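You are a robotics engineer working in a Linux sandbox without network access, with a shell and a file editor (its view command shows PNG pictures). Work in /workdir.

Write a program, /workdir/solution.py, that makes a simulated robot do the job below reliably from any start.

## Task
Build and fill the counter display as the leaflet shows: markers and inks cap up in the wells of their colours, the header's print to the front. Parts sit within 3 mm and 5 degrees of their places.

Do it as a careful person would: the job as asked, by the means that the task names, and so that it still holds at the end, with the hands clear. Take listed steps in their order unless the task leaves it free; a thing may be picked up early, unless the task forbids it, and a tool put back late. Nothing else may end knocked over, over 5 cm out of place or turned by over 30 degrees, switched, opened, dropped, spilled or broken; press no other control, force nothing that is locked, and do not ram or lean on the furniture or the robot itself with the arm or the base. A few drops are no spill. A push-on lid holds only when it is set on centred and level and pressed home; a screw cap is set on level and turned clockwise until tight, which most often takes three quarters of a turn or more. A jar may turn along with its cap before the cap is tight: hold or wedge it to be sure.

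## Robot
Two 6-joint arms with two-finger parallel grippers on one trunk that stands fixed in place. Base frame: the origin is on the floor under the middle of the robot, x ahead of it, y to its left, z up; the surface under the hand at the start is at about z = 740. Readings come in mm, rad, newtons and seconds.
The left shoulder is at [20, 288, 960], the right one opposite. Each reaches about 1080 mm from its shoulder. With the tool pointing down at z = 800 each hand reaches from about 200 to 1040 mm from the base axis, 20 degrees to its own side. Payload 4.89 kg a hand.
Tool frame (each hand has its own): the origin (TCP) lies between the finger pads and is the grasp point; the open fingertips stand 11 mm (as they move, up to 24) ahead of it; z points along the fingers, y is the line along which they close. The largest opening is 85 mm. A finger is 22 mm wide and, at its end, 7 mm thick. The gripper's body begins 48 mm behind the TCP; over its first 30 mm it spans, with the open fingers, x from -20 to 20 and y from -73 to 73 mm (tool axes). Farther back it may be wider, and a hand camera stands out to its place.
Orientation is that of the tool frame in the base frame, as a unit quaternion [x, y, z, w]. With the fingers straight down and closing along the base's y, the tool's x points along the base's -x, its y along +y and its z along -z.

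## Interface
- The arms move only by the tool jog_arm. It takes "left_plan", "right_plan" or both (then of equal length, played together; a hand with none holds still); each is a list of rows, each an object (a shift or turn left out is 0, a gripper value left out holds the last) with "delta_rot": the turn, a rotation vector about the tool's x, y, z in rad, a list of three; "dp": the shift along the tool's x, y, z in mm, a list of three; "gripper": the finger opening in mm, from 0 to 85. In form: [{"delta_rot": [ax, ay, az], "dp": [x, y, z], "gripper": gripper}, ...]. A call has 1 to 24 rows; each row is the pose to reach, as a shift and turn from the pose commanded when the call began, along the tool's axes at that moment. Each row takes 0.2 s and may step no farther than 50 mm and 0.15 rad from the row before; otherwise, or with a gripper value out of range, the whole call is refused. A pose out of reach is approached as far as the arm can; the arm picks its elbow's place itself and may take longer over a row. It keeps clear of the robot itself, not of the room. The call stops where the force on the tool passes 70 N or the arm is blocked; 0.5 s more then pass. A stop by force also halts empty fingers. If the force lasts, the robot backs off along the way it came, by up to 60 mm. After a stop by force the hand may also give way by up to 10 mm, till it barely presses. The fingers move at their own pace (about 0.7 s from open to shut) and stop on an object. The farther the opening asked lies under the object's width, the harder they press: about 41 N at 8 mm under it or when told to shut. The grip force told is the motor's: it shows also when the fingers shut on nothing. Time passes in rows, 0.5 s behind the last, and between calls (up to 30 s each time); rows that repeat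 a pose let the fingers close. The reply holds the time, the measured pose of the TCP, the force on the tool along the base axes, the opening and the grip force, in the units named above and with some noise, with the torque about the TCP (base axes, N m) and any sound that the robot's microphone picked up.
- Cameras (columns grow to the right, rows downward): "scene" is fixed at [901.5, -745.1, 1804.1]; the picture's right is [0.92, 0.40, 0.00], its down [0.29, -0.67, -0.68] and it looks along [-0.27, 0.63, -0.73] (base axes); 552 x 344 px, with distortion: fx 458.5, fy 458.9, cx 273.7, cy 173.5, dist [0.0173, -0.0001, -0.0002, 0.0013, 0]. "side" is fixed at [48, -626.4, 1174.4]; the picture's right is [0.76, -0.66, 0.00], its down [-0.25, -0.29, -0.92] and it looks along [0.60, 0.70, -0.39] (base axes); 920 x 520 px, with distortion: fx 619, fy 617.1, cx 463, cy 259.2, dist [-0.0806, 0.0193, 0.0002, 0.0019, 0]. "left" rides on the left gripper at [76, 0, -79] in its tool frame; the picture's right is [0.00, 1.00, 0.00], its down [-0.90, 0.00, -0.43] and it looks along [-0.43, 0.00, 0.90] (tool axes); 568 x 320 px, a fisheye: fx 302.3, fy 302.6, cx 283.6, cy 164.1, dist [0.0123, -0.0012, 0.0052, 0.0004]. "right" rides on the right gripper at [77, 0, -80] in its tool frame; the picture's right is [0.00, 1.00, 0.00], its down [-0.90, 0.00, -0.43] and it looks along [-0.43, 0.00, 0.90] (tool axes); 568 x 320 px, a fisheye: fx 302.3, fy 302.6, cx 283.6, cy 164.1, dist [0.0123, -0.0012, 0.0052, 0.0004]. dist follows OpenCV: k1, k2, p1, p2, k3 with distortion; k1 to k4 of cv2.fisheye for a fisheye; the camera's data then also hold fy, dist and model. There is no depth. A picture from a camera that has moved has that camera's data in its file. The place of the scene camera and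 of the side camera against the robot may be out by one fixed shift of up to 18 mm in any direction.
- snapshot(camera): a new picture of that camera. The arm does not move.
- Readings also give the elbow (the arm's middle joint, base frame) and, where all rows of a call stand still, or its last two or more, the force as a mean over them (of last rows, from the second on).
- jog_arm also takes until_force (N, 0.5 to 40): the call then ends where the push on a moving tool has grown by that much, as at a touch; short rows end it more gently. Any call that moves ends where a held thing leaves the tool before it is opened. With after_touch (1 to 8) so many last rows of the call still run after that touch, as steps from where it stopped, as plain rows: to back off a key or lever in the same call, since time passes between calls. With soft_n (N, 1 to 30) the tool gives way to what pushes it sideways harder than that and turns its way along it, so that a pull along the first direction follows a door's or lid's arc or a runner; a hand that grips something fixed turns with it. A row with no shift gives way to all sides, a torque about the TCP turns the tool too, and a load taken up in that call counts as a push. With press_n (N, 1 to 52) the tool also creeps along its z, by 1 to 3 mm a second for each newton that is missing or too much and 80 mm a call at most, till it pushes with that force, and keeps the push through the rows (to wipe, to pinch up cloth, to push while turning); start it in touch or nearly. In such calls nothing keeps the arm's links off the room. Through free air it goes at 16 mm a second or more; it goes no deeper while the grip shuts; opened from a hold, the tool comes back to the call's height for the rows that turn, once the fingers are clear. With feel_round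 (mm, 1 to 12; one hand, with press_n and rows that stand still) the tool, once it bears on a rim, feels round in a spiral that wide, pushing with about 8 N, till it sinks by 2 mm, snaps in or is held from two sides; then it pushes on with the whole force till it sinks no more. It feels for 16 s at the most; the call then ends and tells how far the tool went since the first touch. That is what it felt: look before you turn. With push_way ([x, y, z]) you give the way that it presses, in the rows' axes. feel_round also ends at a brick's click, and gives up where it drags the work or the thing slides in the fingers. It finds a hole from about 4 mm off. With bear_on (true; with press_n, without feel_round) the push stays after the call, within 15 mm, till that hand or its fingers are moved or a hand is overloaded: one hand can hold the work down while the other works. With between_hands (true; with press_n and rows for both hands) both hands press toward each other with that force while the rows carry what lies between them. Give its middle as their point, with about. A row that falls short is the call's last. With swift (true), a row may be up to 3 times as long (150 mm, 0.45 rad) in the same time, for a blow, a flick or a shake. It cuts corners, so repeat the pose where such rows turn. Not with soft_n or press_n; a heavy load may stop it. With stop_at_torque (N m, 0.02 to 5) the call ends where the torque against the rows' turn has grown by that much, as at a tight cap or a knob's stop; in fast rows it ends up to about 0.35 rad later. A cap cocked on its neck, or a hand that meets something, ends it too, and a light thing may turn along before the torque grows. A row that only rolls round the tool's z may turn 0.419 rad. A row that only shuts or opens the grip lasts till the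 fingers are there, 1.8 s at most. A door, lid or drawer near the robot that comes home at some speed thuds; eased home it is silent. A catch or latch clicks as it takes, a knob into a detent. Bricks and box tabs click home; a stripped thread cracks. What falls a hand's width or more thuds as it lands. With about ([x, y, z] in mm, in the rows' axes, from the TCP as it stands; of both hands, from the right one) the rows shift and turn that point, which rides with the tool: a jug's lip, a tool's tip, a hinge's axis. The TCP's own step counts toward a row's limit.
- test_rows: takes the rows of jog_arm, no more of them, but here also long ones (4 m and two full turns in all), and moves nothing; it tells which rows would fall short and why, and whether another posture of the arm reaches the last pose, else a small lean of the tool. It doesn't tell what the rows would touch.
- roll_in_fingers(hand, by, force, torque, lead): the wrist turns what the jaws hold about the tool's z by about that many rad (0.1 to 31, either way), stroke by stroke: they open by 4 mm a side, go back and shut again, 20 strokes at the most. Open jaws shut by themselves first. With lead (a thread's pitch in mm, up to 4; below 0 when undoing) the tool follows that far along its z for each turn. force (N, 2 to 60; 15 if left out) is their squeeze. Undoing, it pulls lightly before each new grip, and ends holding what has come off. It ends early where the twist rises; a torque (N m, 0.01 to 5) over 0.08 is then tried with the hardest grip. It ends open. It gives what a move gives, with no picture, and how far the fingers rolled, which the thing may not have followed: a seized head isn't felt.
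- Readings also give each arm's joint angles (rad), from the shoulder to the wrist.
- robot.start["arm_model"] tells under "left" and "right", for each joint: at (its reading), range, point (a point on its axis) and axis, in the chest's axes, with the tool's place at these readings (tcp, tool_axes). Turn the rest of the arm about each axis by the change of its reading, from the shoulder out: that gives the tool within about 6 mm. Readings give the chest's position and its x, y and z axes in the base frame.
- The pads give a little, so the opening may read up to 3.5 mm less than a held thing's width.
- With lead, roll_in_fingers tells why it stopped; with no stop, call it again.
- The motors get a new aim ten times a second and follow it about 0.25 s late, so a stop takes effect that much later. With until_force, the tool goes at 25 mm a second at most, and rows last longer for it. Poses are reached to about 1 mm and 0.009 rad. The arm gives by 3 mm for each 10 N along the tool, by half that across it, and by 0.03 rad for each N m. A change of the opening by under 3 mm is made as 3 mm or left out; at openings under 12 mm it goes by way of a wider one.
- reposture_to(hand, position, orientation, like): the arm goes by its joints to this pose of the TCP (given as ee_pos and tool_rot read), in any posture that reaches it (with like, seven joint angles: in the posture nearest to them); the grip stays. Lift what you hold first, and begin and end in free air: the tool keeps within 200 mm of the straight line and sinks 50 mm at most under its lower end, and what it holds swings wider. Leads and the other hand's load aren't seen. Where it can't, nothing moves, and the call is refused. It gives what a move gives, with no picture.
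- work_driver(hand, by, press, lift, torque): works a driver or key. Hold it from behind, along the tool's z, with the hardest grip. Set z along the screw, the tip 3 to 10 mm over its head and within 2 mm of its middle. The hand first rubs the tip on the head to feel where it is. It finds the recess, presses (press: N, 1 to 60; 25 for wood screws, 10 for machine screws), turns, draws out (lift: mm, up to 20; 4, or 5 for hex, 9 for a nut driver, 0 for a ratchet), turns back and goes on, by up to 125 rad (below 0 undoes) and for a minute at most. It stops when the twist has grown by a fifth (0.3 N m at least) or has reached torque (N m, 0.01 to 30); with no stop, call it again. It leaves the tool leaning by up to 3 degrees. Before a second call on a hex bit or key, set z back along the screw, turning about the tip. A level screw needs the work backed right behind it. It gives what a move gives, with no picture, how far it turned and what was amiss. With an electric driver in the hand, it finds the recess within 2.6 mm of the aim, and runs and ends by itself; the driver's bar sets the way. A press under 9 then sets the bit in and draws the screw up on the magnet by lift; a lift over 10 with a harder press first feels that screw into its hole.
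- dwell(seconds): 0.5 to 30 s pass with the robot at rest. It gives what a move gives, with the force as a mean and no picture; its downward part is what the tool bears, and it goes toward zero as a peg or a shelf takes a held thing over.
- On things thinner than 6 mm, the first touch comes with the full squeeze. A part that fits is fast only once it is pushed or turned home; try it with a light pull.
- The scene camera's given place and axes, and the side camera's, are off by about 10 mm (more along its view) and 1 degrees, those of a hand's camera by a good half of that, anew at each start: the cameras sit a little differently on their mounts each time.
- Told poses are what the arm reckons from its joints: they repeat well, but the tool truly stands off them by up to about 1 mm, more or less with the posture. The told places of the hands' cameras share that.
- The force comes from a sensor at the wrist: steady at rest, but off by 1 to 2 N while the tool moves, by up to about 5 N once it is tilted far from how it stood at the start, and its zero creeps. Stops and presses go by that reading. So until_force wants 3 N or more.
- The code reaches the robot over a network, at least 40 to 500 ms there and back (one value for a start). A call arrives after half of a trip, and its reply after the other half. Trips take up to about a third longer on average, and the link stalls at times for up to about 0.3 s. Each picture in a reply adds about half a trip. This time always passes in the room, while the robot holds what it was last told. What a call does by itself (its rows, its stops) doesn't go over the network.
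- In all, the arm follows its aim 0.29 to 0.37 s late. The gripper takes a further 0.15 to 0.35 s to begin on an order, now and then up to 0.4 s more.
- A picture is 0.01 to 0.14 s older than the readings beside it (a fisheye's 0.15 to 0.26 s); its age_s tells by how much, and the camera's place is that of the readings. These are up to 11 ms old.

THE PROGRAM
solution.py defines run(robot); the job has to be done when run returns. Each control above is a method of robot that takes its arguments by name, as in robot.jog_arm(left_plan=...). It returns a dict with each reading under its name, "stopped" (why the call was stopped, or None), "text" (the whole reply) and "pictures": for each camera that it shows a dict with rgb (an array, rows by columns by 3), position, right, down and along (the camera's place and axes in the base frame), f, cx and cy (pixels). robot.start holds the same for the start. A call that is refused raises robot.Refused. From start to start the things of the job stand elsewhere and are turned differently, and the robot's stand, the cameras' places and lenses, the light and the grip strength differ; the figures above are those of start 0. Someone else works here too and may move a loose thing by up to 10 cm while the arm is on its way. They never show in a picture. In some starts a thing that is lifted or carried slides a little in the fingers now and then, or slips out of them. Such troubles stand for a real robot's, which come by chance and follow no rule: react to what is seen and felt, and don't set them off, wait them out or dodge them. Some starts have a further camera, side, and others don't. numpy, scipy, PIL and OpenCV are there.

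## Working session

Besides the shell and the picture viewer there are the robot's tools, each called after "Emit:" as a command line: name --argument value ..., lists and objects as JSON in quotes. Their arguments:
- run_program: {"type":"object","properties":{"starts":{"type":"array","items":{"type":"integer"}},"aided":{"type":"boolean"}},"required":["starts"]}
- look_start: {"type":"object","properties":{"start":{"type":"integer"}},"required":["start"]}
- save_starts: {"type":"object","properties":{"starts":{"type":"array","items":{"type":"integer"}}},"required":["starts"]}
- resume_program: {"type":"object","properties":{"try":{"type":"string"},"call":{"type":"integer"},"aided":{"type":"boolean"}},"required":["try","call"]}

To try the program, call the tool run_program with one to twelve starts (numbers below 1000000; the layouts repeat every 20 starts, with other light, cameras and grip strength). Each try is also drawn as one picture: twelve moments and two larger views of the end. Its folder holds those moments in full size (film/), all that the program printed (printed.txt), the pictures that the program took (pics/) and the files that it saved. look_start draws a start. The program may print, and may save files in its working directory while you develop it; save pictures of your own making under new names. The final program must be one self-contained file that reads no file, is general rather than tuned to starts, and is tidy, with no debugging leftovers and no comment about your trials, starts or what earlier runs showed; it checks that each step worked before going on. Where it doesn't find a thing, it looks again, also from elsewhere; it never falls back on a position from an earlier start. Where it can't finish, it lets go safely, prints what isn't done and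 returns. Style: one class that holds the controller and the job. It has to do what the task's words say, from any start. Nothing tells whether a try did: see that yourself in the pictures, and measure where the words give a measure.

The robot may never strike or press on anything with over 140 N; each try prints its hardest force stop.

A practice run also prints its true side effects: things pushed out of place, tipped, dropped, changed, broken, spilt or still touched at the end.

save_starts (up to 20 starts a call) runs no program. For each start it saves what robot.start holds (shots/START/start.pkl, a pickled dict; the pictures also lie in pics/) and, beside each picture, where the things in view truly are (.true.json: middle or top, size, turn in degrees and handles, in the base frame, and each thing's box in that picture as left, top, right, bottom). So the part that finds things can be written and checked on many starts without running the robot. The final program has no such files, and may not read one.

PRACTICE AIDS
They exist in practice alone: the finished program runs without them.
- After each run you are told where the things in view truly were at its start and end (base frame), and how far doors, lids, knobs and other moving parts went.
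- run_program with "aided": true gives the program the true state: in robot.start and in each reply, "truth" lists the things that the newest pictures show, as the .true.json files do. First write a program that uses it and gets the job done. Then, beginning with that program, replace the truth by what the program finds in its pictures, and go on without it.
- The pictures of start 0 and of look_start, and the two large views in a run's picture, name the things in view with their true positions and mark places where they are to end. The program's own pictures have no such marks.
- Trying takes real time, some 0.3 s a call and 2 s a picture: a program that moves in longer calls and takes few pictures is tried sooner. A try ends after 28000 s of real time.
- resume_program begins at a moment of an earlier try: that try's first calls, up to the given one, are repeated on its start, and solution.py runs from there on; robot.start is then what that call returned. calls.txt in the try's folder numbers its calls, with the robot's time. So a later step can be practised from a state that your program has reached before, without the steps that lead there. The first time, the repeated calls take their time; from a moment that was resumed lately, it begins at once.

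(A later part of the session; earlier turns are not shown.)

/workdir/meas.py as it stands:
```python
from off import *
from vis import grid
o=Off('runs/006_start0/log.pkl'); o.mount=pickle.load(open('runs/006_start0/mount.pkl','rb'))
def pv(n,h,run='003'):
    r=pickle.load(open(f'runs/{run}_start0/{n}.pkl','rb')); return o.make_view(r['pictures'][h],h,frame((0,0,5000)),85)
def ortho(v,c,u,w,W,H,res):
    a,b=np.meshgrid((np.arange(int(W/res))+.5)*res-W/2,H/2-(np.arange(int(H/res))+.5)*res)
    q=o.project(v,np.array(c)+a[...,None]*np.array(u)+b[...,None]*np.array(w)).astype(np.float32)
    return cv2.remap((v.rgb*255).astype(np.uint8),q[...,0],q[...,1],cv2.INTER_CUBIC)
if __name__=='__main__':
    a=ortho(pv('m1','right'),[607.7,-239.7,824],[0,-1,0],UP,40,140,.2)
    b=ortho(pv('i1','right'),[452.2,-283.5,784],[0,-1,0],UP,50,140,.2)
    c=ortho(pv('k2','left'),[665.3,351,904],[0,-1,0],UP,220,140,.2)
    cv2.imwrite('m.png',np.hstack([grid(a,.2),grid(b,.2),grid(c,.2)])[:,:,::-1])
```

View /workdir/m.png

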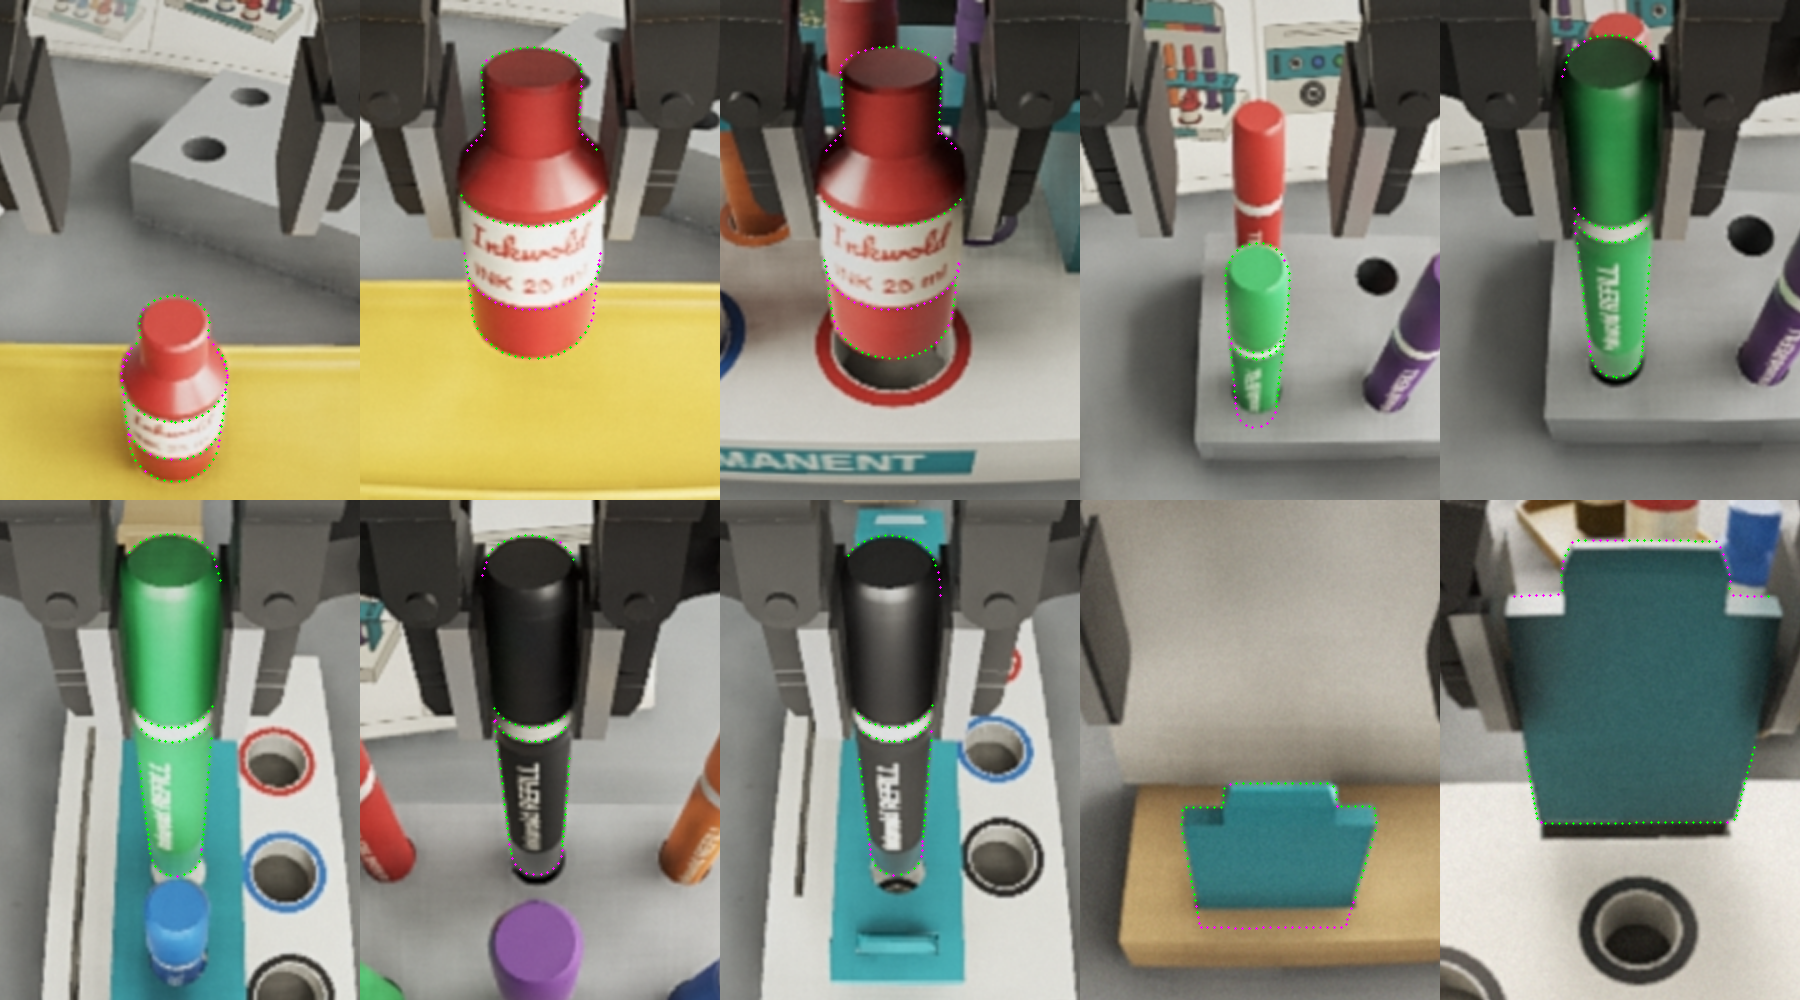

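```bash
cd /workdir && ls && cat src/a_head.py
```

```text
aided1.py
cal.py
explore_base.py
he2_b.npy
he2_rb.npy
he_b.npy
he_rb.npy
lm.py
m.png
m2.png
meas.py
mont.py
off.py
ov.py
pics
runs
sh_h.txt
sh_i.txt
sh_k.txt
sh_m.txt
shape.py
shots
solution.py
src
start0
summ.py
vis.py
"""Builds and fills the marker counter display.

Order of the leaflet: two cheeks, the bridge, six markers, three inks, the header.
Every part has a small solid model. Parts are found by their colours in the hand
cameras' pictures, and their poses are then fitted to the edges seen there.
Lengths are in mm, angles in degrees unless a name says otherwise.
"""
from itertools import product
from types import SimpleNamespace as Record

import cv2
import numpy as np
from scipy.optimize import least_squares
from scipy.spatial import ConvexHull
from scipy.spatial.transform import Rotation

HANDS = ("left", "right")
UP = np.array([0.0, 0.0, 1.0])
TABLE_Z = 740.0
BASE_TOP = 24.0
WELL_FLOOR = 6.0
BRIDGE_SEAT = 72.0
MARKER_WELLS = dict(black=-85, blue=-51, green=-17, orange=17, red=51, purple=85)
INK_WELLS = dict(black=-60, blue=0, red=60)

# Weights of red, green and blue whose sum is higher inside a thing of that colour.
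CONTRAST = dict(
    white=(0.34, 0.33, 0.33), black=(-0.34, -0.33, -0.33), teal=(-1, 0.5, 0.5),
    red=(1, -0.5, -0.5), green=(-0.5, 1, -0.5), blue=(-0.8, -0.2, 1),
    orange=(0.8, 0.2, -1), purple=(0.4, -1, 0.6))
# Middle and half width of each colour's hue.
HUES = dict(teal=(187, 15), red=(358, 14), green=(136, 24), blue=(217, 15),
            orange=(28, 12), purple=(279, 26))


def frame(position=(0, 0, 0), yaw=0.0, pitch=0.0, roll=0.0):
    """The 4 x 4 pose at a position, turned about z, then y, then x."""
    pose = np.eye(4)
    pose[:3, :3] = Rotation.from_euler("ZYX", [yaw, pitch, roll], degrees=True).as_matrix()
    pose[:3, 3] = position
    return pose


def twist(step):
    """The pose given by a shift and a rotation vector (rad)."""
    pose = np.eye(4)
    pose[:3, :3] = Rotation.from_rotvec(step[3:]).as_matrix()
    pose[:3, 3] = step[:3]
    return pose


def untwist(pose):
    return np.r_[pose[:3, 3], Rotation.from_matrix(pose[:3, :3]).as_rotvec()]


def inverse(pose):
    back = np.eye(4)
    back[:3, :3] = pose[:3, :3].T
    back[:3, 3] = -pose[:3, :3].T @ pose[:3, 3]
    return back


def apply(pose, points):
    return np.asarray(points, float) @ pose[:3, :3].T + pose[:3, 3]


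def unit(vectors):
    return vectors / (np.linalg.norm(vectors, axis=-1, keepdims=True) + 1e-12)


def angle(a, b):
    return np.degrees(np.arccos(np.clip(unit(a) @ unit(b), -1, 1)))


def yaw_of(pose):
    return np.degrees(np.arctan2(pose[1, 0], pose[0, 0]))


def spread(shift, turn):
    """Standard deviations of a pose: three shifts and three turns."""
    return np.r_[shift, np.radians(turn)]


# ---------------------------------------------------------------- models

def outline(half_x, half_y=None):
    """Corners of a rectangle, or of a circle if only a radius is given."""
    if half_y is None:
        turns = np.linspace(0, 2 * np.pi, 24, endpoint=False)
        return 1.006 * half_x * np.c_[np.cos(turns), np.sin(turns)]
    return np.array([(1, 1), (-1, 1), (-1, -1), (1, -1)]) * [half_x, half_y]


def solid(colour, *sections, at=(0, 0)):
    """A convex solid through level sections (z, radius) or (z, half x, half y)."""
    corners = np.vstack([np.c_[outline(*size) + at, np.full(len(outline(*size)), z)]
                         for z, *size in sections])
    planes = np.unique(ConvexHull(corners).equations.round(5), axis=0)
    middle = (corners.min(0) + corners.max(0)) / 2
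    return Record(colour=colour, corners=corners, planes=planes, middle=middle,
                  radius=np.linalg.norm(corners - middle, axis=1).max())


def mark(colour, place, *size, hole=False):
    """A printed patch of a colour, or a hole in that colour, on the face z = 0 of place."""
    flat = outline(*size)
    return Record(colour=colour, hole=hole, facing=place[:3, 2],
                  corners=apply(place, np.c_[flat, np.zeros(len(flat))]))


def base_model():
    marks = [mark(c, frame((x, 10, BASE_TOP)), 14.4) for c, x in MARKER_WELLS.items()]
    marks += [mark(c, frame((x, -40, BASE_TOP)), 20.4) for c, x in INK_WELLS.items()]
    marks += [mark("white", frame((x, 10, BASE_TOP)), 3.25, 25.3, hole=True) for x in (-114, 114)]
    marks += [mark("white", frame((0, 56, BASE_TOP)), 80.4, 2.3, hole=True)]
    return [solid("white", (0, 130, 70), (BASE_TOP, 130, 70))], marks


def cheek_model():
    return [solid("teal", (0, 23.8, 1.8), (3, 25, 3), (66, 25, 3)),
            solid("teal", (66, 14, 3), (73.6, 14, 3), (78, 12, 1.5))], []


def bridge_model():
    marks = []
    for z, roll in ((6, 0), (0, 180)):
        marks += [mark("teal", frame((x, 0, z), roll=roll), 10, hole=True)
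                  for x in MARKER_WELLS.values()]
        marks += [mark("teal", frame((x, 0, z), roll=roll), 3.7, 14.7, hole=True)
                  for x in (-114, 114)]
    return [solid("teal", (0, 128, 24), (6, 128, 24))], marks


def marker_model(colour):
    return [solid(colour, (0, 8.1), (3, 9.1), (91.3, 9.1)),
            solid("white", (91.3, 9.1), (97.3, 9.1)),
            solid(colour, (97.3, 9.3), (130, 8.7), (134.7, 7.4))], []


def ink_model(colour):
    return [solid(colour, (0, 14), (3, 15), (19, 15)),
            solid("white", (19, 15.2), (42, 15.2)),
            solid(colour, (42, 15), (44.5, 15), (52, 9)),
            solid(colour, (52, 8.9), (66.6, 8.9))], []


def header_model():
    marks = [mark("teal", frame((0, -2, 174.5), roll=90), 85.2, 19.9)]
    for i, colour in enumerate(MARKER_WELLS):
        marks.append(mark(colour, frame(((i - 2.5) * 31.5, -2, 144.6), roll=90), 15.75, 6.6))
    return [solid("white", (0, 78, 1), (3, 80, 2), (18, 80, 2)),
            solid("white", (18, 100, 2), (167.5, 100, 2), (194.5, 91.6, 2), (200, 84.4, 2))], marks


def hand_model(opening):
    """The fingers, their links, the gripper's body, the wrist and the camera, in the tool frame."""
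    tip = 24 - 13 * (opening / 85) ** 2.5
    solids = [solid(None, (-78, 20, 48), (-48, 20, 48)),
              solid(None, (-142, 44), (-78, 44)),
              solid(None, (-290, 60), (-142, 52))]
    for side in (-1, 1):
        pad, link = side * (opening / 2 + 4), side * (opening / 2 + 16)
        solids.append(solid(None, (tip - 38, 11.5, 4), (tip, 11.5, 4), at=(0, pad)))
        solids.append(solid(None, (-60, 20, 16), (tip - 42, 20, 16), (tip - 30, 12, 10), at=(0, link)))
    return solids
```

```bash
cd /workdir && cat src/b_vision.py && cat off.py
```

```text
    # ------------------------------------------------------------ pictures

    def make_view(self, picture, hand, tool, opening):
        """A hand camera's picture with its corrected pose and what hides parts of it."""
        axes = Rotation.from_matrix(np.array([picture[k] for k in ("right", "down", "along")]).T)
        told = twist(np.r_[picture["position"], axes.as_rotvec()])
        rgb = picture["rgb"].astype(np.float32) / 255
        return Record(hand=hand, told=told, pose=told @ self.mount[hand], rgb=rgb,
                      light=cv2.GaussianBlur(rgb ** 2.2, (0, 0), 0.6), masks={},
                      focal=np.array([picture["f"], picture["fy"]]),
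                      centre=np.array([picture["cx"], picture["cy"]]),
                      lens=np.array(picture["dist"]), tool=tool, fingers=hand_model(opening)[3:])

    @staticmethod
    def project(view, points, pose=None):
        seen = apply(inverse(view.pose if pose is None else pose), points)
        radius = np.hypot(seen[..., 0], seen[..., 1]) + 1e-9
        theta = np.minimum(np.arctan2(radius, seen[..., 2]), 1.4)
        bent = theta * np.polyval(np.r_[view.lens[::-1], 1], theta ** 2)
        return seen[..., :2] * (bent / radius)[..., None] * view.focal + view.centre

    @staticmethod
    def in_picture(view, pixels, border=0):
        height, width = view.rgb.shape[:2]
        return ((pixels >= border) & (pixels <= np.array([width, height]) - 1 - border)).all(-1)

    @staticmethod
    def sample(image, pixels):
        pixels = pixels.astype(np.float32)
        return cv2.remap(image, pixels[..., 0], pixels[..., 1], cv2.INTER_LINEAR,
                         borderMode=cv2.BORDER_REPLICATE)

    @staticmethod
    def entry(piece, pose, eye, points, grown=0.0):
        """Where the rays from eye enter a solid: 1 is at their points, inf a miss."""
        back = inverse(pose)
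        start = apply(back, eye)
        rays = apply(back, points) - start
        hit = np.full(len(points), np.inf)
        near = np.linalg.norm(np.cross(unit(rays), piece.middle - start), axis=1) < piece.radius + grown
        if near.any():
            outside = piece.planes[:, :3] @ start + piece.planes[:, 3] - grown
            rate = rays[near] @ piece.planes[:, :3].T + 1e-12
            reach = -outside / rate
            first = np.where(rate < 0, reach, 0).max(1)
            last = np.where(rate > 0, reach, np.inf).min(1)
            hit[near] = np.where((first < last) & (last > 0), first, np.inf)
        return hit

    # ------------------------------------------------------------ fitting to edges

    def contour(self, body, pose, view):
        """Points on a body's edges that a view can show, in the body's frame.

        Each has a tangent, a direction out of its colour and that colour's name.
        """
        eye = apply(inverse(pose), view.pose[:3, 3])
        loops = []
        for piece in body.solids:
            rays = piece.corners - eye
            ahead = unit(piece.middle - eye)
            across = unit(np.cross(ahead, np.eye(3)[np.argmin(abs(ahead))]))
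            depth = np.maximum(rays @ ahead, 1.0)
            flat = np.c_[rays @ across, rays @ np.cross(ahead, across)] / depth[:, None]
            order = cv2.convexHull(flat.astype(np.float32), returnPoints=False)[:, 0]
            loops.append((piece.corners[order], piece.colour, 1, piece))
        for patch in body.marks:
            if patch.facing @ unit(eye - patch.corners.mean(0)) > 0.25:
                loops.append((patch.corners, patch.colour, -1 if patch.hole else 1, None))
        points, tangents, outward, colours, owners = [], [], [], [], []
        for corners, colour, sign, piece in loops:
            closed = np.vstack([corners, corners[:1]])
            sides = np.diff(closed, axis=0)
            seen = np.linalg.norm(np.diff(unit(closed - eye), axis=0), axis=1) * view.focal[0]
            ends = np.r_[0, np.cumsum(seen)]
            steps = np.arange(1.5, ends[-1], 3.5)
            side = np.searchsorted(ends, steps) - 1
            spots = closed[side] + sides[side] * ((steps - ends[side]) / seen[side])[:, None]
            normal = unit(np.cross(sides[side], spots - eye))
            normal *= sign * np.sign(((spots - corners.mean(0)) * normal).sum(1))[:, None]
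            points.append(spots)
            tangents.append(unit(sides[side]))
            outward.append(normal)
            colours += [colour] * len(spots)
            owners += [id(piece)] * len(spots)
        points, tangents, outward = map(np.vstack, (points, tangents, outward))
        colours, owners = np.array(colours), np.array(owners)

        world, eye = apply(pose, points), view.pose[:3, 3]
        keep = self.in_picture(view, self.project(view, world), 4)
        distance = np.linalg.norm(world - eye, axis=1)
        beside = apply(pose, points + outward * (2 * distance / view.focal[0])[:, None])
        within = apply(pose, points - outward * (0.7 * distance / view.focal[0])[:, None])
        in_front = 1 - 1.5 / distance
        for piece in view.fingers:
            keep &= self.entry(piece, view.tool, eye, world, 1.5) > in_front
        behind, backdrop = np.full(len(points), np.inf), np.full(len(points), "", object)
        for piece, place in [(s, pose) for s in body.solids] + self.scenery(body):
            other = owners != id(piece)
            own = any(piece is s for s in body.solids)
            if not own:
                keep &= self.entry(piece, place, eye, world, 1.0) > 1 - 5 / distance
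            else:
                keep &= (owners == id(None)) | ~other | (self.entry(piece, place, eye, within) > in_front - 6 / distance)
            hit = np.where(other, self.entry(piece, place, eye, beside), np.inf)
            backdrop[hit < behind] = piece.colour
            behind = np.minimum(behind, hit)
        keep &= (owners == id(None)) | (backdrop != colours)
        return points[keep], tangents[keep], outward[keep], colours[keep]

    def match_edges(self, view, points, tangents, outward, colours, reach):
        """For each contour point: the image's normal, the edge found along it, and whether one was."""
        pixels = self.project(view, points)
        along = unit(self.project(view, points + 0.2 * tangents) - pixels)
        normals = np.c_[along[:, 1], -along[:, 0]]
        normals *= np.sign(((self.project(view, points + outward) - pixels) * normals).sum(1))[:, None]
        steps = np.arange(-reach - 1, reach + 1.1, 0.5)
        line = pixels[:, None] + steps[None, :, None] * normals[:, None]
        light = sum(self.sample(view.light, line + k * along[:, None]) for k in (-1, 0, 1)) / 3
        weights = np.array([CONTRAST[c] for c in colours], np.float32)[:, None]
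        change = light[:, :-2] - light[:, 2:]
        seen = (light + 1e-4) ** (1 / 2.2)
        fall = ((seen[:, :-2] - seen[:, 2:]) * weights).sum(-1)
        steep = np.linalg.norm(change, axis=-1)
        peak = (steep[:, 1:-1] >= steep[:, :-2]) & (steep[:, 1:-1] > steep[:, 2:])
        merit = np.where(peak & (fall[:, 1:-1] > 0.018), np.sqrt(abs(fall[:, 1:-1])), 0)
        merit *= np.exp(-0.5 * (steps[2:-2] / reach) ** 2)
        best, rows = merit.argmax(1) + 1, np.arange(len(points))
        before, top, after = (steep[rows, best + k] for k in (-1, 0, 1))
        offset = steps[best + 1] + 0.25 * (before - after) / np.minimum(before - 2 * top + after, -1e-9)
        return normals, pixels + normals * offset[:, None], merit.max(1) > 0

    def fit(self, body, views, start, sigma, reaches=(6, 4, 2.5, 2), axes=None):
        """Fits a body's pose to the edges in the views.

        sigma says how far it may stray from start, in the frame axes (its own if None).
        The result tells the share of the contour that lies on edges, and their count.
        """
        axes = start if axes is None else axes
        local, step = inverse(axes) @ start, np.zeros(6)
        result = Record(pose=start, share=0.0, count=0)
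        for reach in reaches:
            matches, total = [], 0
            for view in views:
                points, tangents, outward, colours = self.contour(body, result.pose, view)
                total += len(points)
                if len(points):
                    turn = result.pose[:3, :3].T
                    normals, edges, found = self.match_edges(
                        view, apply(result.pose, points), tangents @ turn, outward @ turn, colours, reach)
                    matches.append((view, points[found], normals[found], edges[found]))
            if sum(len(m[1]) for m in matches) < 12:
                return Record(pose=start, share=0.0, count=0)

            def misses(trial):
                pose = axes @ twist(trial) @ local
                return np.concatenate([((self.project(v, apply(pose, p)) - e) * n).sum(1)
                                       for v, p, n, e in matches])

            miss = misses(step)
            nudges = np.diag([0.1] * 3 + [0.001] * 3)
            slope = np.array([(misses(step + n) - miss) / n.sum() for n in nudges]).T
            change = np.zeros(6)
            for scale in np.geomspace(reach / 2, max(0.4, reach / 6), 6):
                weight = 1 / (1 + ((miss + slope @ change) / scale) ** 2) / (2.5 * scale) ** 2
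                system = slope.T @ (slope * weight[:, None]) + np.diag(sigma ** -2.0)
                change = -np.linalg.solve(system, slope.T @ (weight * miss) + step / sigma ** 2)
            step = step + change
            count = int((abs(misses(step)) < 0.9).sum())
            result = Record(pose=axes @ twist(step) @ local, share=count / total, count=count)
        return result

    # ------------------------------------------------------------ finding the base

    def base_guesses(self, view):
        """Poses at which the base's top correlates best with a view."""
        cell, half = 2.5, 64
        xs, ys = np.arange(100, 900, cell), np.arange(-560, 560, cell)
        grid = np.stack([*np.meshgrid(xs, ys), np.full((len(ys), len(xs)), TABLE_Z + BASE_TOP)], -1)
        pixels = self.project(view, grid)
        plan = self.sample(cv2.GaussianBlur(view.rgb, (0, 0), 1), pixels)
        grey = np.median(plan[self.in_picture(view, pixels)], axis=0)
        plan = plan / grey
        plan[~self.in_picture(view, pixels)] = 1
        paints = dict(white=(0.6, 0.6, 0.6), black=(0.35, 0.35, 0.35), blue=(0.4, 0.9, 1.5),
                      green=(0.5, 1.25, 0.7), orange=(1.6, 1.1, 0.5), red=(1.5, 0.5, 0.5),
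                      purple=(0.85, 0.5, 1.1))
        fine = np.ones((8 * half, 8 * half, 3), np.float32)

        def paint(corners, colour):
            spots = np.round(corners[:, :2] * 4 / cell + 4 * half - 0.5).astype(np.int32)
            cv2.fillConvexPoly(fine, spots, colour)

        paint(outline(130, 70), (1.6, 1.6, 1.6))
        for patch in self.base.marks:
            paint(patch.corners, paints[patch.colour])
            if not patch.hole:
                paint(0.72 * patch.corners + 0.28 * patch.corners.mean(0), (0.7, 0.7, 0.7))

        def features(image):
            image = cv2.GaussianBlur(image.astype(np.float32), (0, 0), 1)
            level = image.mean(-1, keepdims=True)
            image = level + 2.5 * (image - level)
            return image - cv2.GaussianBlur(image, (0, 0), 8)

        pattern = features(cv2.resize(fine, (2 * half, 2 * half), interpolation=cv2.INTER_AREA))
        plan = features(plan)
        guesses = []
        for yaw in range(0, 360, 5):
            turn = cv2.getRotationMatrix2D((half - 0.5, half - 0.5), -yaw, 1)
            score = cv2.matchTemplate(plan, cv2.warpAffine(pattern, turn, pattern.shape[:2]), cv2.TM_CCORR)
            _, best, _, (col, row) = cv2.minMaxLoc(score)
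            guesses.append((best, xs[col] + (half - 0.5) * cell, ys[row] + (half - 0.5) * cell, yaw))
        return [frame((x, y, TABLE_Z), yaw) for _, x, y, yaw in sorted(guesses, reverse=True)[:3]]

    def solve_mount(self, sightings):
        """A camera's true place on its hand, from the base's poses fitted in several views.

        Returns the correction, the base's pose and the worst view's miss in pixels.
        """
        spots = np.array(list(product((-110, 0, 110), (-50, 50), (BASE_TOP,))))
        seen = [self.project(view, apply(pose, spots)) for view, pose in sightings]
        first = sightings[0][1]
        flat = frame((*first[:2, 3], TABLE_Z), yaw_of(first))

        def misses(x):
            points = apply(flat @ twist(x[6:]), spots)
            return np.array([self.project(view, points, view.told @ twist(x[:6])) - pixels
                             for (view, _), pixels in zip(sightings, seen)])

        sigma = np.r_[spread((10, 10, 15), (1, 1, 1)), spread((99, 99, 1), (0.05, 0.05, 99))]
        x = least_squares(lambda x: np.r_[misses(x).ravel() / 0.7, x / sigma], np.zeros(12), x_scale=sigma).x
        worst = np.sqrt((misses(x) ** 2).sum(-1).mean(-1)).max()
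        return twist(x[:6]), flat @ twist(x[6:]), worst
import pickle,time,sys
exec(open('/workdir/src/a_head.py').read()+'\nclass Vis:\n'+open('/workdir/src/b_vision.py').read())
np.set_printoptions(suppress=True,linewidth=160,precision=2)
def body(name,m,colour=None,kind=None): return Record(name=name,solids=m[0],marks=m[1],pose=None,colour=colour,kind=kind)
class Off(Vis):
    def __init__(s,f):
        s.L=pickle.load(open(f,'rb')); s.mount={h:np.eye(4) for h in HANDS}; s.base=body('base',base_model()); s.others=[]
    def scenery(s,b): return [(p,o.pose) for o in s.others if o is not b and o.pose is not None for p in o.solids]
    def view(s,i):
        e=s.L[i]; p=dict(e['pic']); p['rgb']=cv2.imdecode(p['rgb'],1); h=e['hand']
        T=twist(np.r_[e['st'][h+'_ee_pos'],Rotation.from_quat(e['st'][h+'_tool_rot']).as_rotvec()])
        return s.make_view(p,h,T,e['st'][h+'_opening'])
    def calib(s,verbose=False):
        for h in HANDS:
            idx=[i for i,e in enumerate(s.L) if e['hand']==h and e['tag'] in('survey:over','survey:cal')]
            sig=[]
            for i in idx:
                v=s.view(i); t=time.time()
                G=s.base_guesses(v) if not sig else [B]
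                t1=time.time()
                r=max((s.fit(s.base,[v],g,spread((10,10,15),(1,1,4)),(9,6,4,2.5,2)) for g in G),key=lambda r:r.count)
                sig.append((v,r.pose)); s.mount[h],B,w=s.solve_mount(sig)
                if verbose: print(i,round(r.share,2),r.count,round(t1-t,2),round(time.time()-t1,2),round(w,2))
            T=s.L[0]['truth']['white display base']
            s.B=B
            if verbose is not None: print(h,'mount',untwist(s.mount[h])*[1,1,1,57.3,57.3,57.3],'err',B[:3,3]-T['centre']+[0,0,12],round(yaw_of(B)-T['yaw'],2),'worst',round(w,2))
    def draw(s,v,items,sc=2,crop=None):
        im=cv2.resize((v.rgb*255).astype(np.uint8),None,fx=sc,fy=sc,interpolation=cv2.INTER_CUBIC)
        for b,pose in items:
            P,T,O,C=s.contour(b,pose,v)
            if not len(P): continue
            R=pose[:3,:3].T
            n,e,f=s.match_edges(v,apply(pose,P),T@R,O@R,C,2); q=s.project(v,apply(pose,P))
            for a,ok in zip(q,f&(abs(((q-e)*n).sum(1))<.9)):
                cv2.circle(im,tuple(np.round((a+.5)*sc-.5).astype(int)),1,(0,255,0) if ok else (255,0,255),-1)
        im=im[::-1,::-1,::-1]
        if crop: im=im[crop[1]*sc:crop[3]*sc,crop[0]*sc:crop[2]*sc]
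        return im.copy()
RUNS=['runs/006_start0']+[f'runs/007_start{i}' for i in(1,2,3,4,9,17)]
if __name__=='__main__':
    for k,f in enumerate(RUNS):
        o=Off(f+'/log.pkl'); print(f); o.calib(k==0); pickle.dump(o.mount,open(f+'/mount.pkl','wb'))
```

```bash
cd /workdir && cat aided1.py && cat ov.py shape.py lm.py
```

```text
import numpy as np, pickle
from scipy.spatial.transform import Rotation as Rot
def tool(yaw,pitch=0,roll=0):
    return Rot.from_euler('ZYX',[yaw,pitch,roll],degrees=True).as_matrix()@np.diag([-1.,1,-1])
def rz(a): return Rot.from_euler('z',a,degrees=True).as_matrix()
COL=['black','blue','green','orange','red','purple']
class C:
    def __init__(s,robot):
        s.r=robot; s.st=robot.start; s.T={}; s.log=[]; s.held=None; s.tag=''
        s.p={h:np.array(s.st[h+'_ee_pos']) for h in('left','right')}
        s.e={h:np.zeros(3) for h in s.p}
        s.note(s.st)
    def note(s,r):
        for t in r.get('truth',[]):
            n=t['name']
            if 'cheek' in n:
                ks=[k for k in('cheek0','cheek1') if k in s.T]
                d=[np.linalg.norm(np.array(t['centre'])-s.T[k]['centre']) for k in ks]
                if s.held and 'cheek' in s.held:
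                    o='cheek1' if s.held=='cheek0' else 'cheek0'
                    n=o if np.linalg.norm(np.array(t['centre'])-s.T[o]['centre'])<15 else s.held
                elif len(ks)<2 and (not d or min(d)>30): n=f'cheek{len(ks)}'
                else: n=ks[int(np.argmin(d))]
            if n in s.T and n!=s.held:
                d=np.array(t['centre'])-s.T[n]['centre']
                if np.linalg.norm(d)>4: print('  MOVED',s.tag,r.get('time_s'),n,d,t['yaw']-s.T[n]['yaw'],'tilt',t['tilt'])
            s.T[n]=t
            if n==s.held and 'left_ee_pos' in r and s.track:
                h=s.hand;R=Rot.from_quat(r[h+'_tool_rot']).as_matrix()
                q=R.T@(np.array(t['centre'])-r[h+'_ee_pos']); q=np.append(q,t['tilt'])
                if s.q is not None and np.abs(q-s.q).max()>1.9: print('  SLIP',s.tag,r['time_s'],n,s.q.round(1),q.round(1),r[h+'_opening'],t['centre'],t['yaw'],r['stopped'])
                s.q=q
    def move(s,h,p=None,e=None,g=None,step=45,**kw):
        p=s.p[h] if p is None else np.array(p,float); e=s.e[h] if e is None else np.array(e,float)
        p0,e0=s.p[h].copy(),s.e[h].copy()
        n=int(max(np.linalg.norm(p-p0)/step,np.abs(e-e0).sum()/8))+1
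        for a in range(0,n,20):
            R0=tool(*s.e[h]); rows=[]
            for i in range(a,min(n,a+20)):
                t=(i+1)/n; q=p0+t*(p-p0); f=e0+t*(e-e0)
                rows.append(dict(dp=list(R0.T@(q-s.p[h])),delta_rot=list(Rot.from_matrix(R0.T@tool(*f)).as_rotvec())))
            rows.append(dict(rows[-1]))
            if g is not None:
                for r in rows: r['gripper']=g
            s.st=r=s.r.jog_arm(**{h+'_plan':rows},**kw); s.note(r)
            m=np.array(r[h+'_ee_pos'])
            if r['stopped']:
                if 'as was asked' not in r['stopped']: print('  STOP',s.tag,r['stopped'])
                d=q-s.p[h]; s.p[h]=s.p[h]+d*((m-s.p[h])@d)/(d@d+1e-9); s.e[h]=f
                return r
            s.p[h]=q; s.e[h]=f
            if np.linalg.norm(m-q)>6: print('  SHORT',s.tag,q.round(),f,m,r[h+'_joint angles']); s.p[h]=m
        return r
    def head(s,h,p,yaw,period):
        sg=1 if h=='left' else -1
        d=np.array(p[:2])-[60,420*sg]; az=np.degrees(np.arctan2(d[1],d[0])+sg*np.arcsin(134/np.linalg.norm(d)))
        c=[yaw+period*k for k in range(-4,5)]
        y=min(c,key=lambda y:abs(y-az*(.5 if period<360 else 1)))
        return float(np.clip(y,az-168,az+168))
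    def snap(s,h,tag):
        r=s.r.snapshot(camera=h); s.note(r)
        if s.save:
            import cv2
            p=dict(r['pictures'][h]); p['rgb']=cv2.imencode('.png',p['rgb'])[1]
            s.log.append(dict(tag=s.tag+':'+tag,hand=h,pic=p,truth=dict(s.T),st={k:v for k,v in s.st.items() if k not in('text','pictures','truth','arm_model')}))
    def view(s,h,target,dist,yaw,pitch,tag):
        R=tool(yaw,pitch); p=np.array(target)-R@(np.array([76,0,-79])+dist*np.array([-.43,0,.903]))
        s.move(h,p,[yaw,pitch,0]); s.snap(h,tag)
    def travel(s,h,p,e,z,g=None):
        z=max(z,p[2])
        if s.p[h][2]<z: s.move(h,[*s.p[h][:2],z])
        s.move(h,[*p[:2],z],e,g)
        s.move(h,p,e)
    def base(s):
        b=s.T['white display base']; return np.array(b['centre'])+[0,0,12],b['yaw']
    def park(s,h): s.travel(h,[380,430 if h=='left' else -430,1080],[0,0,0],1080)
    def job(s,h,name,dz,pitch,gyaw,per,op,w,loc,pyaw,pper,foot,zseat,hover,carry):
        s.tag=name
        for k in range(3):
            t=s.T[name]; c=np.array(t['centre']); G=c+[0,0,dz]
            y=s.head(h,G,t['yaw']+gyaw,per)
            s.travel(h,G+[0,0,70],[y,pitch,0],980,op); s.snap(h,'pre')
            if np.linalg.norm(c-s.T[name]['centre'])<1.5: break
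        s.move(h,G+[0,0,25]); s.move(h,G,step=8,until_force=8); s.snap(h,'at')
        if np.linalg.norm(c-s.T[name]['centre'])>2.5: s.move(h,G+[0,0,70]); return s.job(h,name,dz,pitch,gyaw,per,op,w,loc,pyaw,pper,foot,zseat,hover,carry)
        s.held=name; s.hand=h; s.q=None; s.track=True
        s.move(h,g=max(0,w-9)); s.st=r=s.r.dwell(seconds=.8); s.note(r); o0=r[h+'_opening']
        s.move(h,G+[0,0,35],step=12); s.snap(h,'lift')
        for k in range(3):
            B,by=s.base(); P=B+rz(by)@[*loc,0]; y=s.head(h,P,by+pyaw,pper); P[2]=hover+foot
            s.travel(h,P,[y,pitch,0],carry+foot if k==0 else 0); s.snap(h,'hover')
            if np.linalg.norm(B-s.base()[0])<1.5: break
        if s.st[h+'_opening']<o0-3:
            print('  LOST',name,s.T[name]); s.snap('scene','lost'); s.view(h,s.T[name]['centre'],400,0,10,'lost'); print('  lies',s.T[name]); s.held=None; s.move(h,g=op); return False
        off=np.array(s.T[name]['centre'])-s.st[h+'_ee_pos']; foot-=off[2]+dz; off[2]=0
        if np.abs(off).max()>1.5: P-=off
        P[2]=zseat+foot-1.5; tries=[]
        for dx,dy in [(0,0),(1.5,0),(-1.5,0),(0,1.5),(0,-1.5),(1.5,1.5),(-1.5,-1.5),(1.5,-1.5),(-1.5,1.5)]:
            Q=P+rz(by)@[dx,dy,0]
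            s.move(h,[*Q[:2],hover+foot-5]); r=s.move(h,Q,step=5,until_force=12)
            z=r[h+'_ee_pos'][2]-foot-zseat; tries.append(round(float(z),1))
            if z<4: break
            s.snap(h,'miss');s.move(h,[*Q[:2],hover+foot-5])
        s.track=False
        s.move(h,g=op); s.st=s.r.dwell(seconds=.8); s.move(h,s.p[h]+[0,0,50],step=15); s.snap(h,'after'); s.held=None
        B,by=s.base(); t=s.T[name]
        print(name,o0,tries,(rz(by).T@(np.array(t['centre'])-B)).round(),t['yaw']-by,t['tilt'])
        return z<4
def run(robot):
    c=C(robot); c.save=SAVE
    try: main(c)
    finally:
        if c.save: pickle.dump(c.log,open('log.pkl','wb'))
def main(c):
    for h,o,sg in(('right','left',-1),('left','right',1)):
        c.tag='survey'; c.park(o)
        c.view(h,[480,0,740],440,0,18,'over'); B,by=c.base()
        if SAVE:
            for y,p,d in[(0,15,340),(-70*sg,-5,350),(-130*sg,15,330),(-30*sg,-15,400),(60*sg,20,330)]: c.view(h,B,d,y,p,'cal')
        for t,y,p,d in[([540,300*sg,780],0,-5,440),([520,300*sg,780],-40*sg,15,400)]: c.view(h,t,d,y,p,'side')
    ok=True
    ok=ok and c.job('left','cheek0',17,-10,90,360,64,50,(-114,10),0,180,56,746,774,900)
    ok=ok and c.job('left','cheek1',17,-10,90,360,64,50,(114,10),0,180,56,746,774,900)
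    ok=ok and c.job('left','teal marker bridge',9,0,0,180,64,48,(0,10),0,180,12,812,834,900)
    if not ok: return
    c.park('left')
    for i,k in enumerate(COL): ok&=c.job('right',k+' refill marker',51,0,90,360,34,19,(-85+34*i,10),0,180,118,746,828,900)
    for i,k in enumerate(['black','blue','red']): ok&=c.job('right',k+' ink refill',20,-15,90,360,46,30,(-60+60*i,-40),90,360,53,746,774,900)
    c.park('right')
    ok&=c.job('left','printed header board',85,0,0,180,25,4,(0,56),0,180,185,746,774,900)
    c.park('left')
    c.view('right',c.base()[0],420,45,-15,'end')
    c.park('right')
SAVE=True
from off import *
f='runs/007_start1'
o=Off(f+'/log.pkl'); o.mount=pickle.load(open(f+'/mount.pkl','rb'))
def tp(t): return frame((*t['centre'][:2],t['foot_top_z'][0]),t['yaw'])
ims=[]
for n,m,tags in [('red ink refill',ink_model('red'),['pre','lift','hover']),('green refill marker',marker_model('green'),['pre','lift','hover']),('black refill marker',marker_model('black'),['lift','hover']),('cheek0',cheek_model(),['pre','hover'])]:
    for t in tags:
        i=[i for i,e in enumerate(o.L) if e['tag']==n+':'+t][0]; v=o.view(i); b=body('b',m)
        r=o.fit(b,[v],tp(o.L[i]['truth'][n]),spread((2,2,1),(1,1,1))); print(n,t,round(r.share,2),r.count)
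        ims.append(o.draw(v,[(b,r.pose)],2,(194,0,374,250)))
cv2.imwrite('m.png',np.vstack([np.hstack(ims[:5]),np.hstack(ims[5:])]))
from meas import *
from scipy.spatial import cKDTree
def shapefit(make,x,inst,iters=4,prior=1.5):
    x=np.array(x,float); x0=x.copy()
    for it in range(iters):
        J=[];Rr=[]
        for I in inst:
            o=I['o']; b=body('b',make(x,I['c'])); 
            r=o.fit(b,I['v'],I['p0'],I['s'],(5,3,2.5)); pose=r.pose; I['r']=r
            Js=[];Jp=[];rs=[]
            bs=[body('b',make(x+.2*e,I['c'])) for e in np.eye(len(x))]
            for v in I['v']:
                P,T,O,C=o.contour(b,pose,v); R=pose[:3,:3].T
                if len(P)<5: continue
                n,e,f=o.match_edges(v,apply(pose,P),T@R,O@R,C,2.5); n,e,P=n[f],e[f],P[f]; C=C[f]
                q=o.project(v,apply(pose,P)); r0=((q-e)*n).sum(1); cols=[]
                for b2 in bs:
                    P2,T2,O2,C2=o.contour(b2,pose,v); q2=o.project(v,apply(pose,P2)); a=unit(o.project(v,apply(pose,P2+.2*T2))-q2); n2=np.c_[a[:,1],-a[:,0]]
                    n2*=np.sign(((o.project(v,apply(pose,P2+O2))-q2)*n2).sum(1))[:,None]
                    d,j=cKDTree(np.c_[q2,n2*10]).query(np.c_[q,n*10]); dd=((q2[j]-q)*n2[j]).sum(1)/.2
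                    cols.append(np.where((d<3.5)&(abs(dd)<4),dd,0))
                Js.append(np.array(cols).T); rs.append(r0)
                Jp.append(np.array([((o.project(v,apply(pose@twist(k),P))-q)*n).sum(1)/k.sum() for k in np.diag([.1]*3+[.001]*3)]).T)
            Js,Jp,rs=np.vstack(Js),np.vstack(Jp),np.concatenate(rs); w=1/(1+(rs/.6)**2)
            A=Jp.T@(Jp*w[:,None])+np.diag(I['s']**-2.); Bm=Jp.T@(Js*w[:,None]); cur=untwist(inverse(I['p0'])@pose)
            gp=Jp.T@(w*rs)+cur/I['s']**2
            J.append(Js.T@(Js*w[:,None])-Bm.T@np.linalg.solve(A,Bm)); Rr.append(Js.T@(w*rs)-Bm.T@np.linalg.solve(A,gp))
        H=sum(J)+np.eye(len(x))/prior**2; x-=np.linalg.solve(H,sum(Rr)+(x-x0)/prior**2)
        print(x,'share',np.mean([I['r'].share for I in inst]).round(3))
    print('sd',np.sqrt(np.diag(np.linalg.inv(H))))
    return x
def tp(t): 
    return frame((*t['centre'][:2],t['foot_top_z'][0]),t['yaw'])
def insts(name,col,pitch=1.5):
    out=[]
    for f in RUNS[:4]+RUNS[6:]:
        oo=Off(f+'/log.pkl'); oo.mount=pickle.load(open(f+'/mount.pkl','rb'))
        for c in col:
            n=name.replace('#',c); idx=[i for i,e in enumerate(oo.L) if e['tag'] in(n+':pre',n+':at')]
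            h=oo.L[idx[0]]['hand']
            if 'header' in n: idx=[i for i,e in enumerate(oo.L) if e['tag'] in('survey:side','cheek0:pre','cheek1:pre') and e['hand']=='left']
            vs=[oo.view(i) for i in idx]
            out.append(dict(o=oo,c=c,v=vs,p0=tp(oo.L[idx[0]]['truth'][n]),s=spread((2,2,.4),(pitch,pitch,1))))
            if 'header' not in n and 'bridge' not in n:
                i=[i for i,e in enumerate(oo.L) if e['tag']==n+':lift'][0]
                out.append(dict(o=oo,c=c,v=[oo.view(i)],p0=tp(oo.L[i]['truth'][n]),s=spread((.7,.7,.7),(.4,.4,1))))
    return out
k=sys.argv[1]
if k=='m':
    shapefit(lambda x,c:([solid(c,(0,x[0]),(3,x[1]),(x[2],x[1])),solid('white',(x[2],x[3]),(x[4],x[3])),solid(c,(x[4],x[5]),(130,x[6]),(x[7],x[8]))],[]),[8,9,88.4,9.2,95,9.2,8.5,135,7.8],insts('# refill marker',['green','red','purple']))
if k=='i':
    shapefit(lambda x,c:([solid(c,(0,x[0]),(3,x[1]),(x[2],x[1])),solid('white',(x[2],x[3]),(x[4],x[3])),solid(c,(x[4],x[1]),(x[5],x[1]),(x[6],x[7])),solid(c,(x[6],x[7]),(x[8],x[7]))],[]),[14,15,16,15.1,38,43,52,8.7,67],insts('# ink refill',['blue','red']))
if k=='k':
    shapefit(lambda x,c:([solid('teal',(0,x[0],1.8),(3,x[1],3),(x[2],x[1],3)),solid('teal',(x[2],x[3],3),(x[4],x[3],3),(x[5],x[6],1.5))],[]),[23.8,25,66,14,74,78,12],insts('cheek#',['0','1']))
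if k=='h':
    def mk(x,c):
        marks=[mark('teal',frame((0,-2,x[0]),roll=90),x[1],x[2])]+[mark(cc,frame(((i-2.5)*2*x[5],-2,x[3]),roll=90),x[5],x[4]) for i,cc in enumerate(MARKER_WELLS)]
        return [solid('white',(18,x[6],2),(x[7],x[6],2),(194,x[8],2),(x[9],x[10],2))],marks
    shapefit(mk,[174.5,85,19.5,145,6.5,15.8,100,166,91,200,85],insts('printed header board',['']))
import sys,pickle,cv2,numpy as np
def lm(f,sel,cols=3,sc=1.,out='m.png'):
    L=pickle.load(open(f,'rb')); ims=[]
    for i in sel:
        e=L[i]; im=cv2.imdecode(e['pic']['rgb'],1)[:,:,::-1]
        if e['hand'] in('left','right'): im=im[::-1,::-1]
        im=cv2.resize(im,(int(568*sc),int(320*sc)),interpolation=cv2.INTER_CUBIC if sc>1 else cv2.INTER_AREA)
        cv2.putText(im,f"{i} {e['tag']}",(5,im.shape[0]-8),0,0.5,(0,255,255),1); ims.append(im)
    while len(ims)%cols: ims.append(ims[0]*0)
    cv2.imwrite(out,np.vstack([np.hstack(ims[i:i+cols]) for i in range(0,len(ims),cols)]))
if __name__=='__main__':
    f=sys.argv[1]
    if len(sys.argv)==2: print([(i,e['tag']) for i,e in enumerate(pickle.load(open(f,'rb')))])
    else: lm(f,[int(a) for a in sys.argv[4:]],int(sys.argv[2]),float(sys.argv[3]))
```

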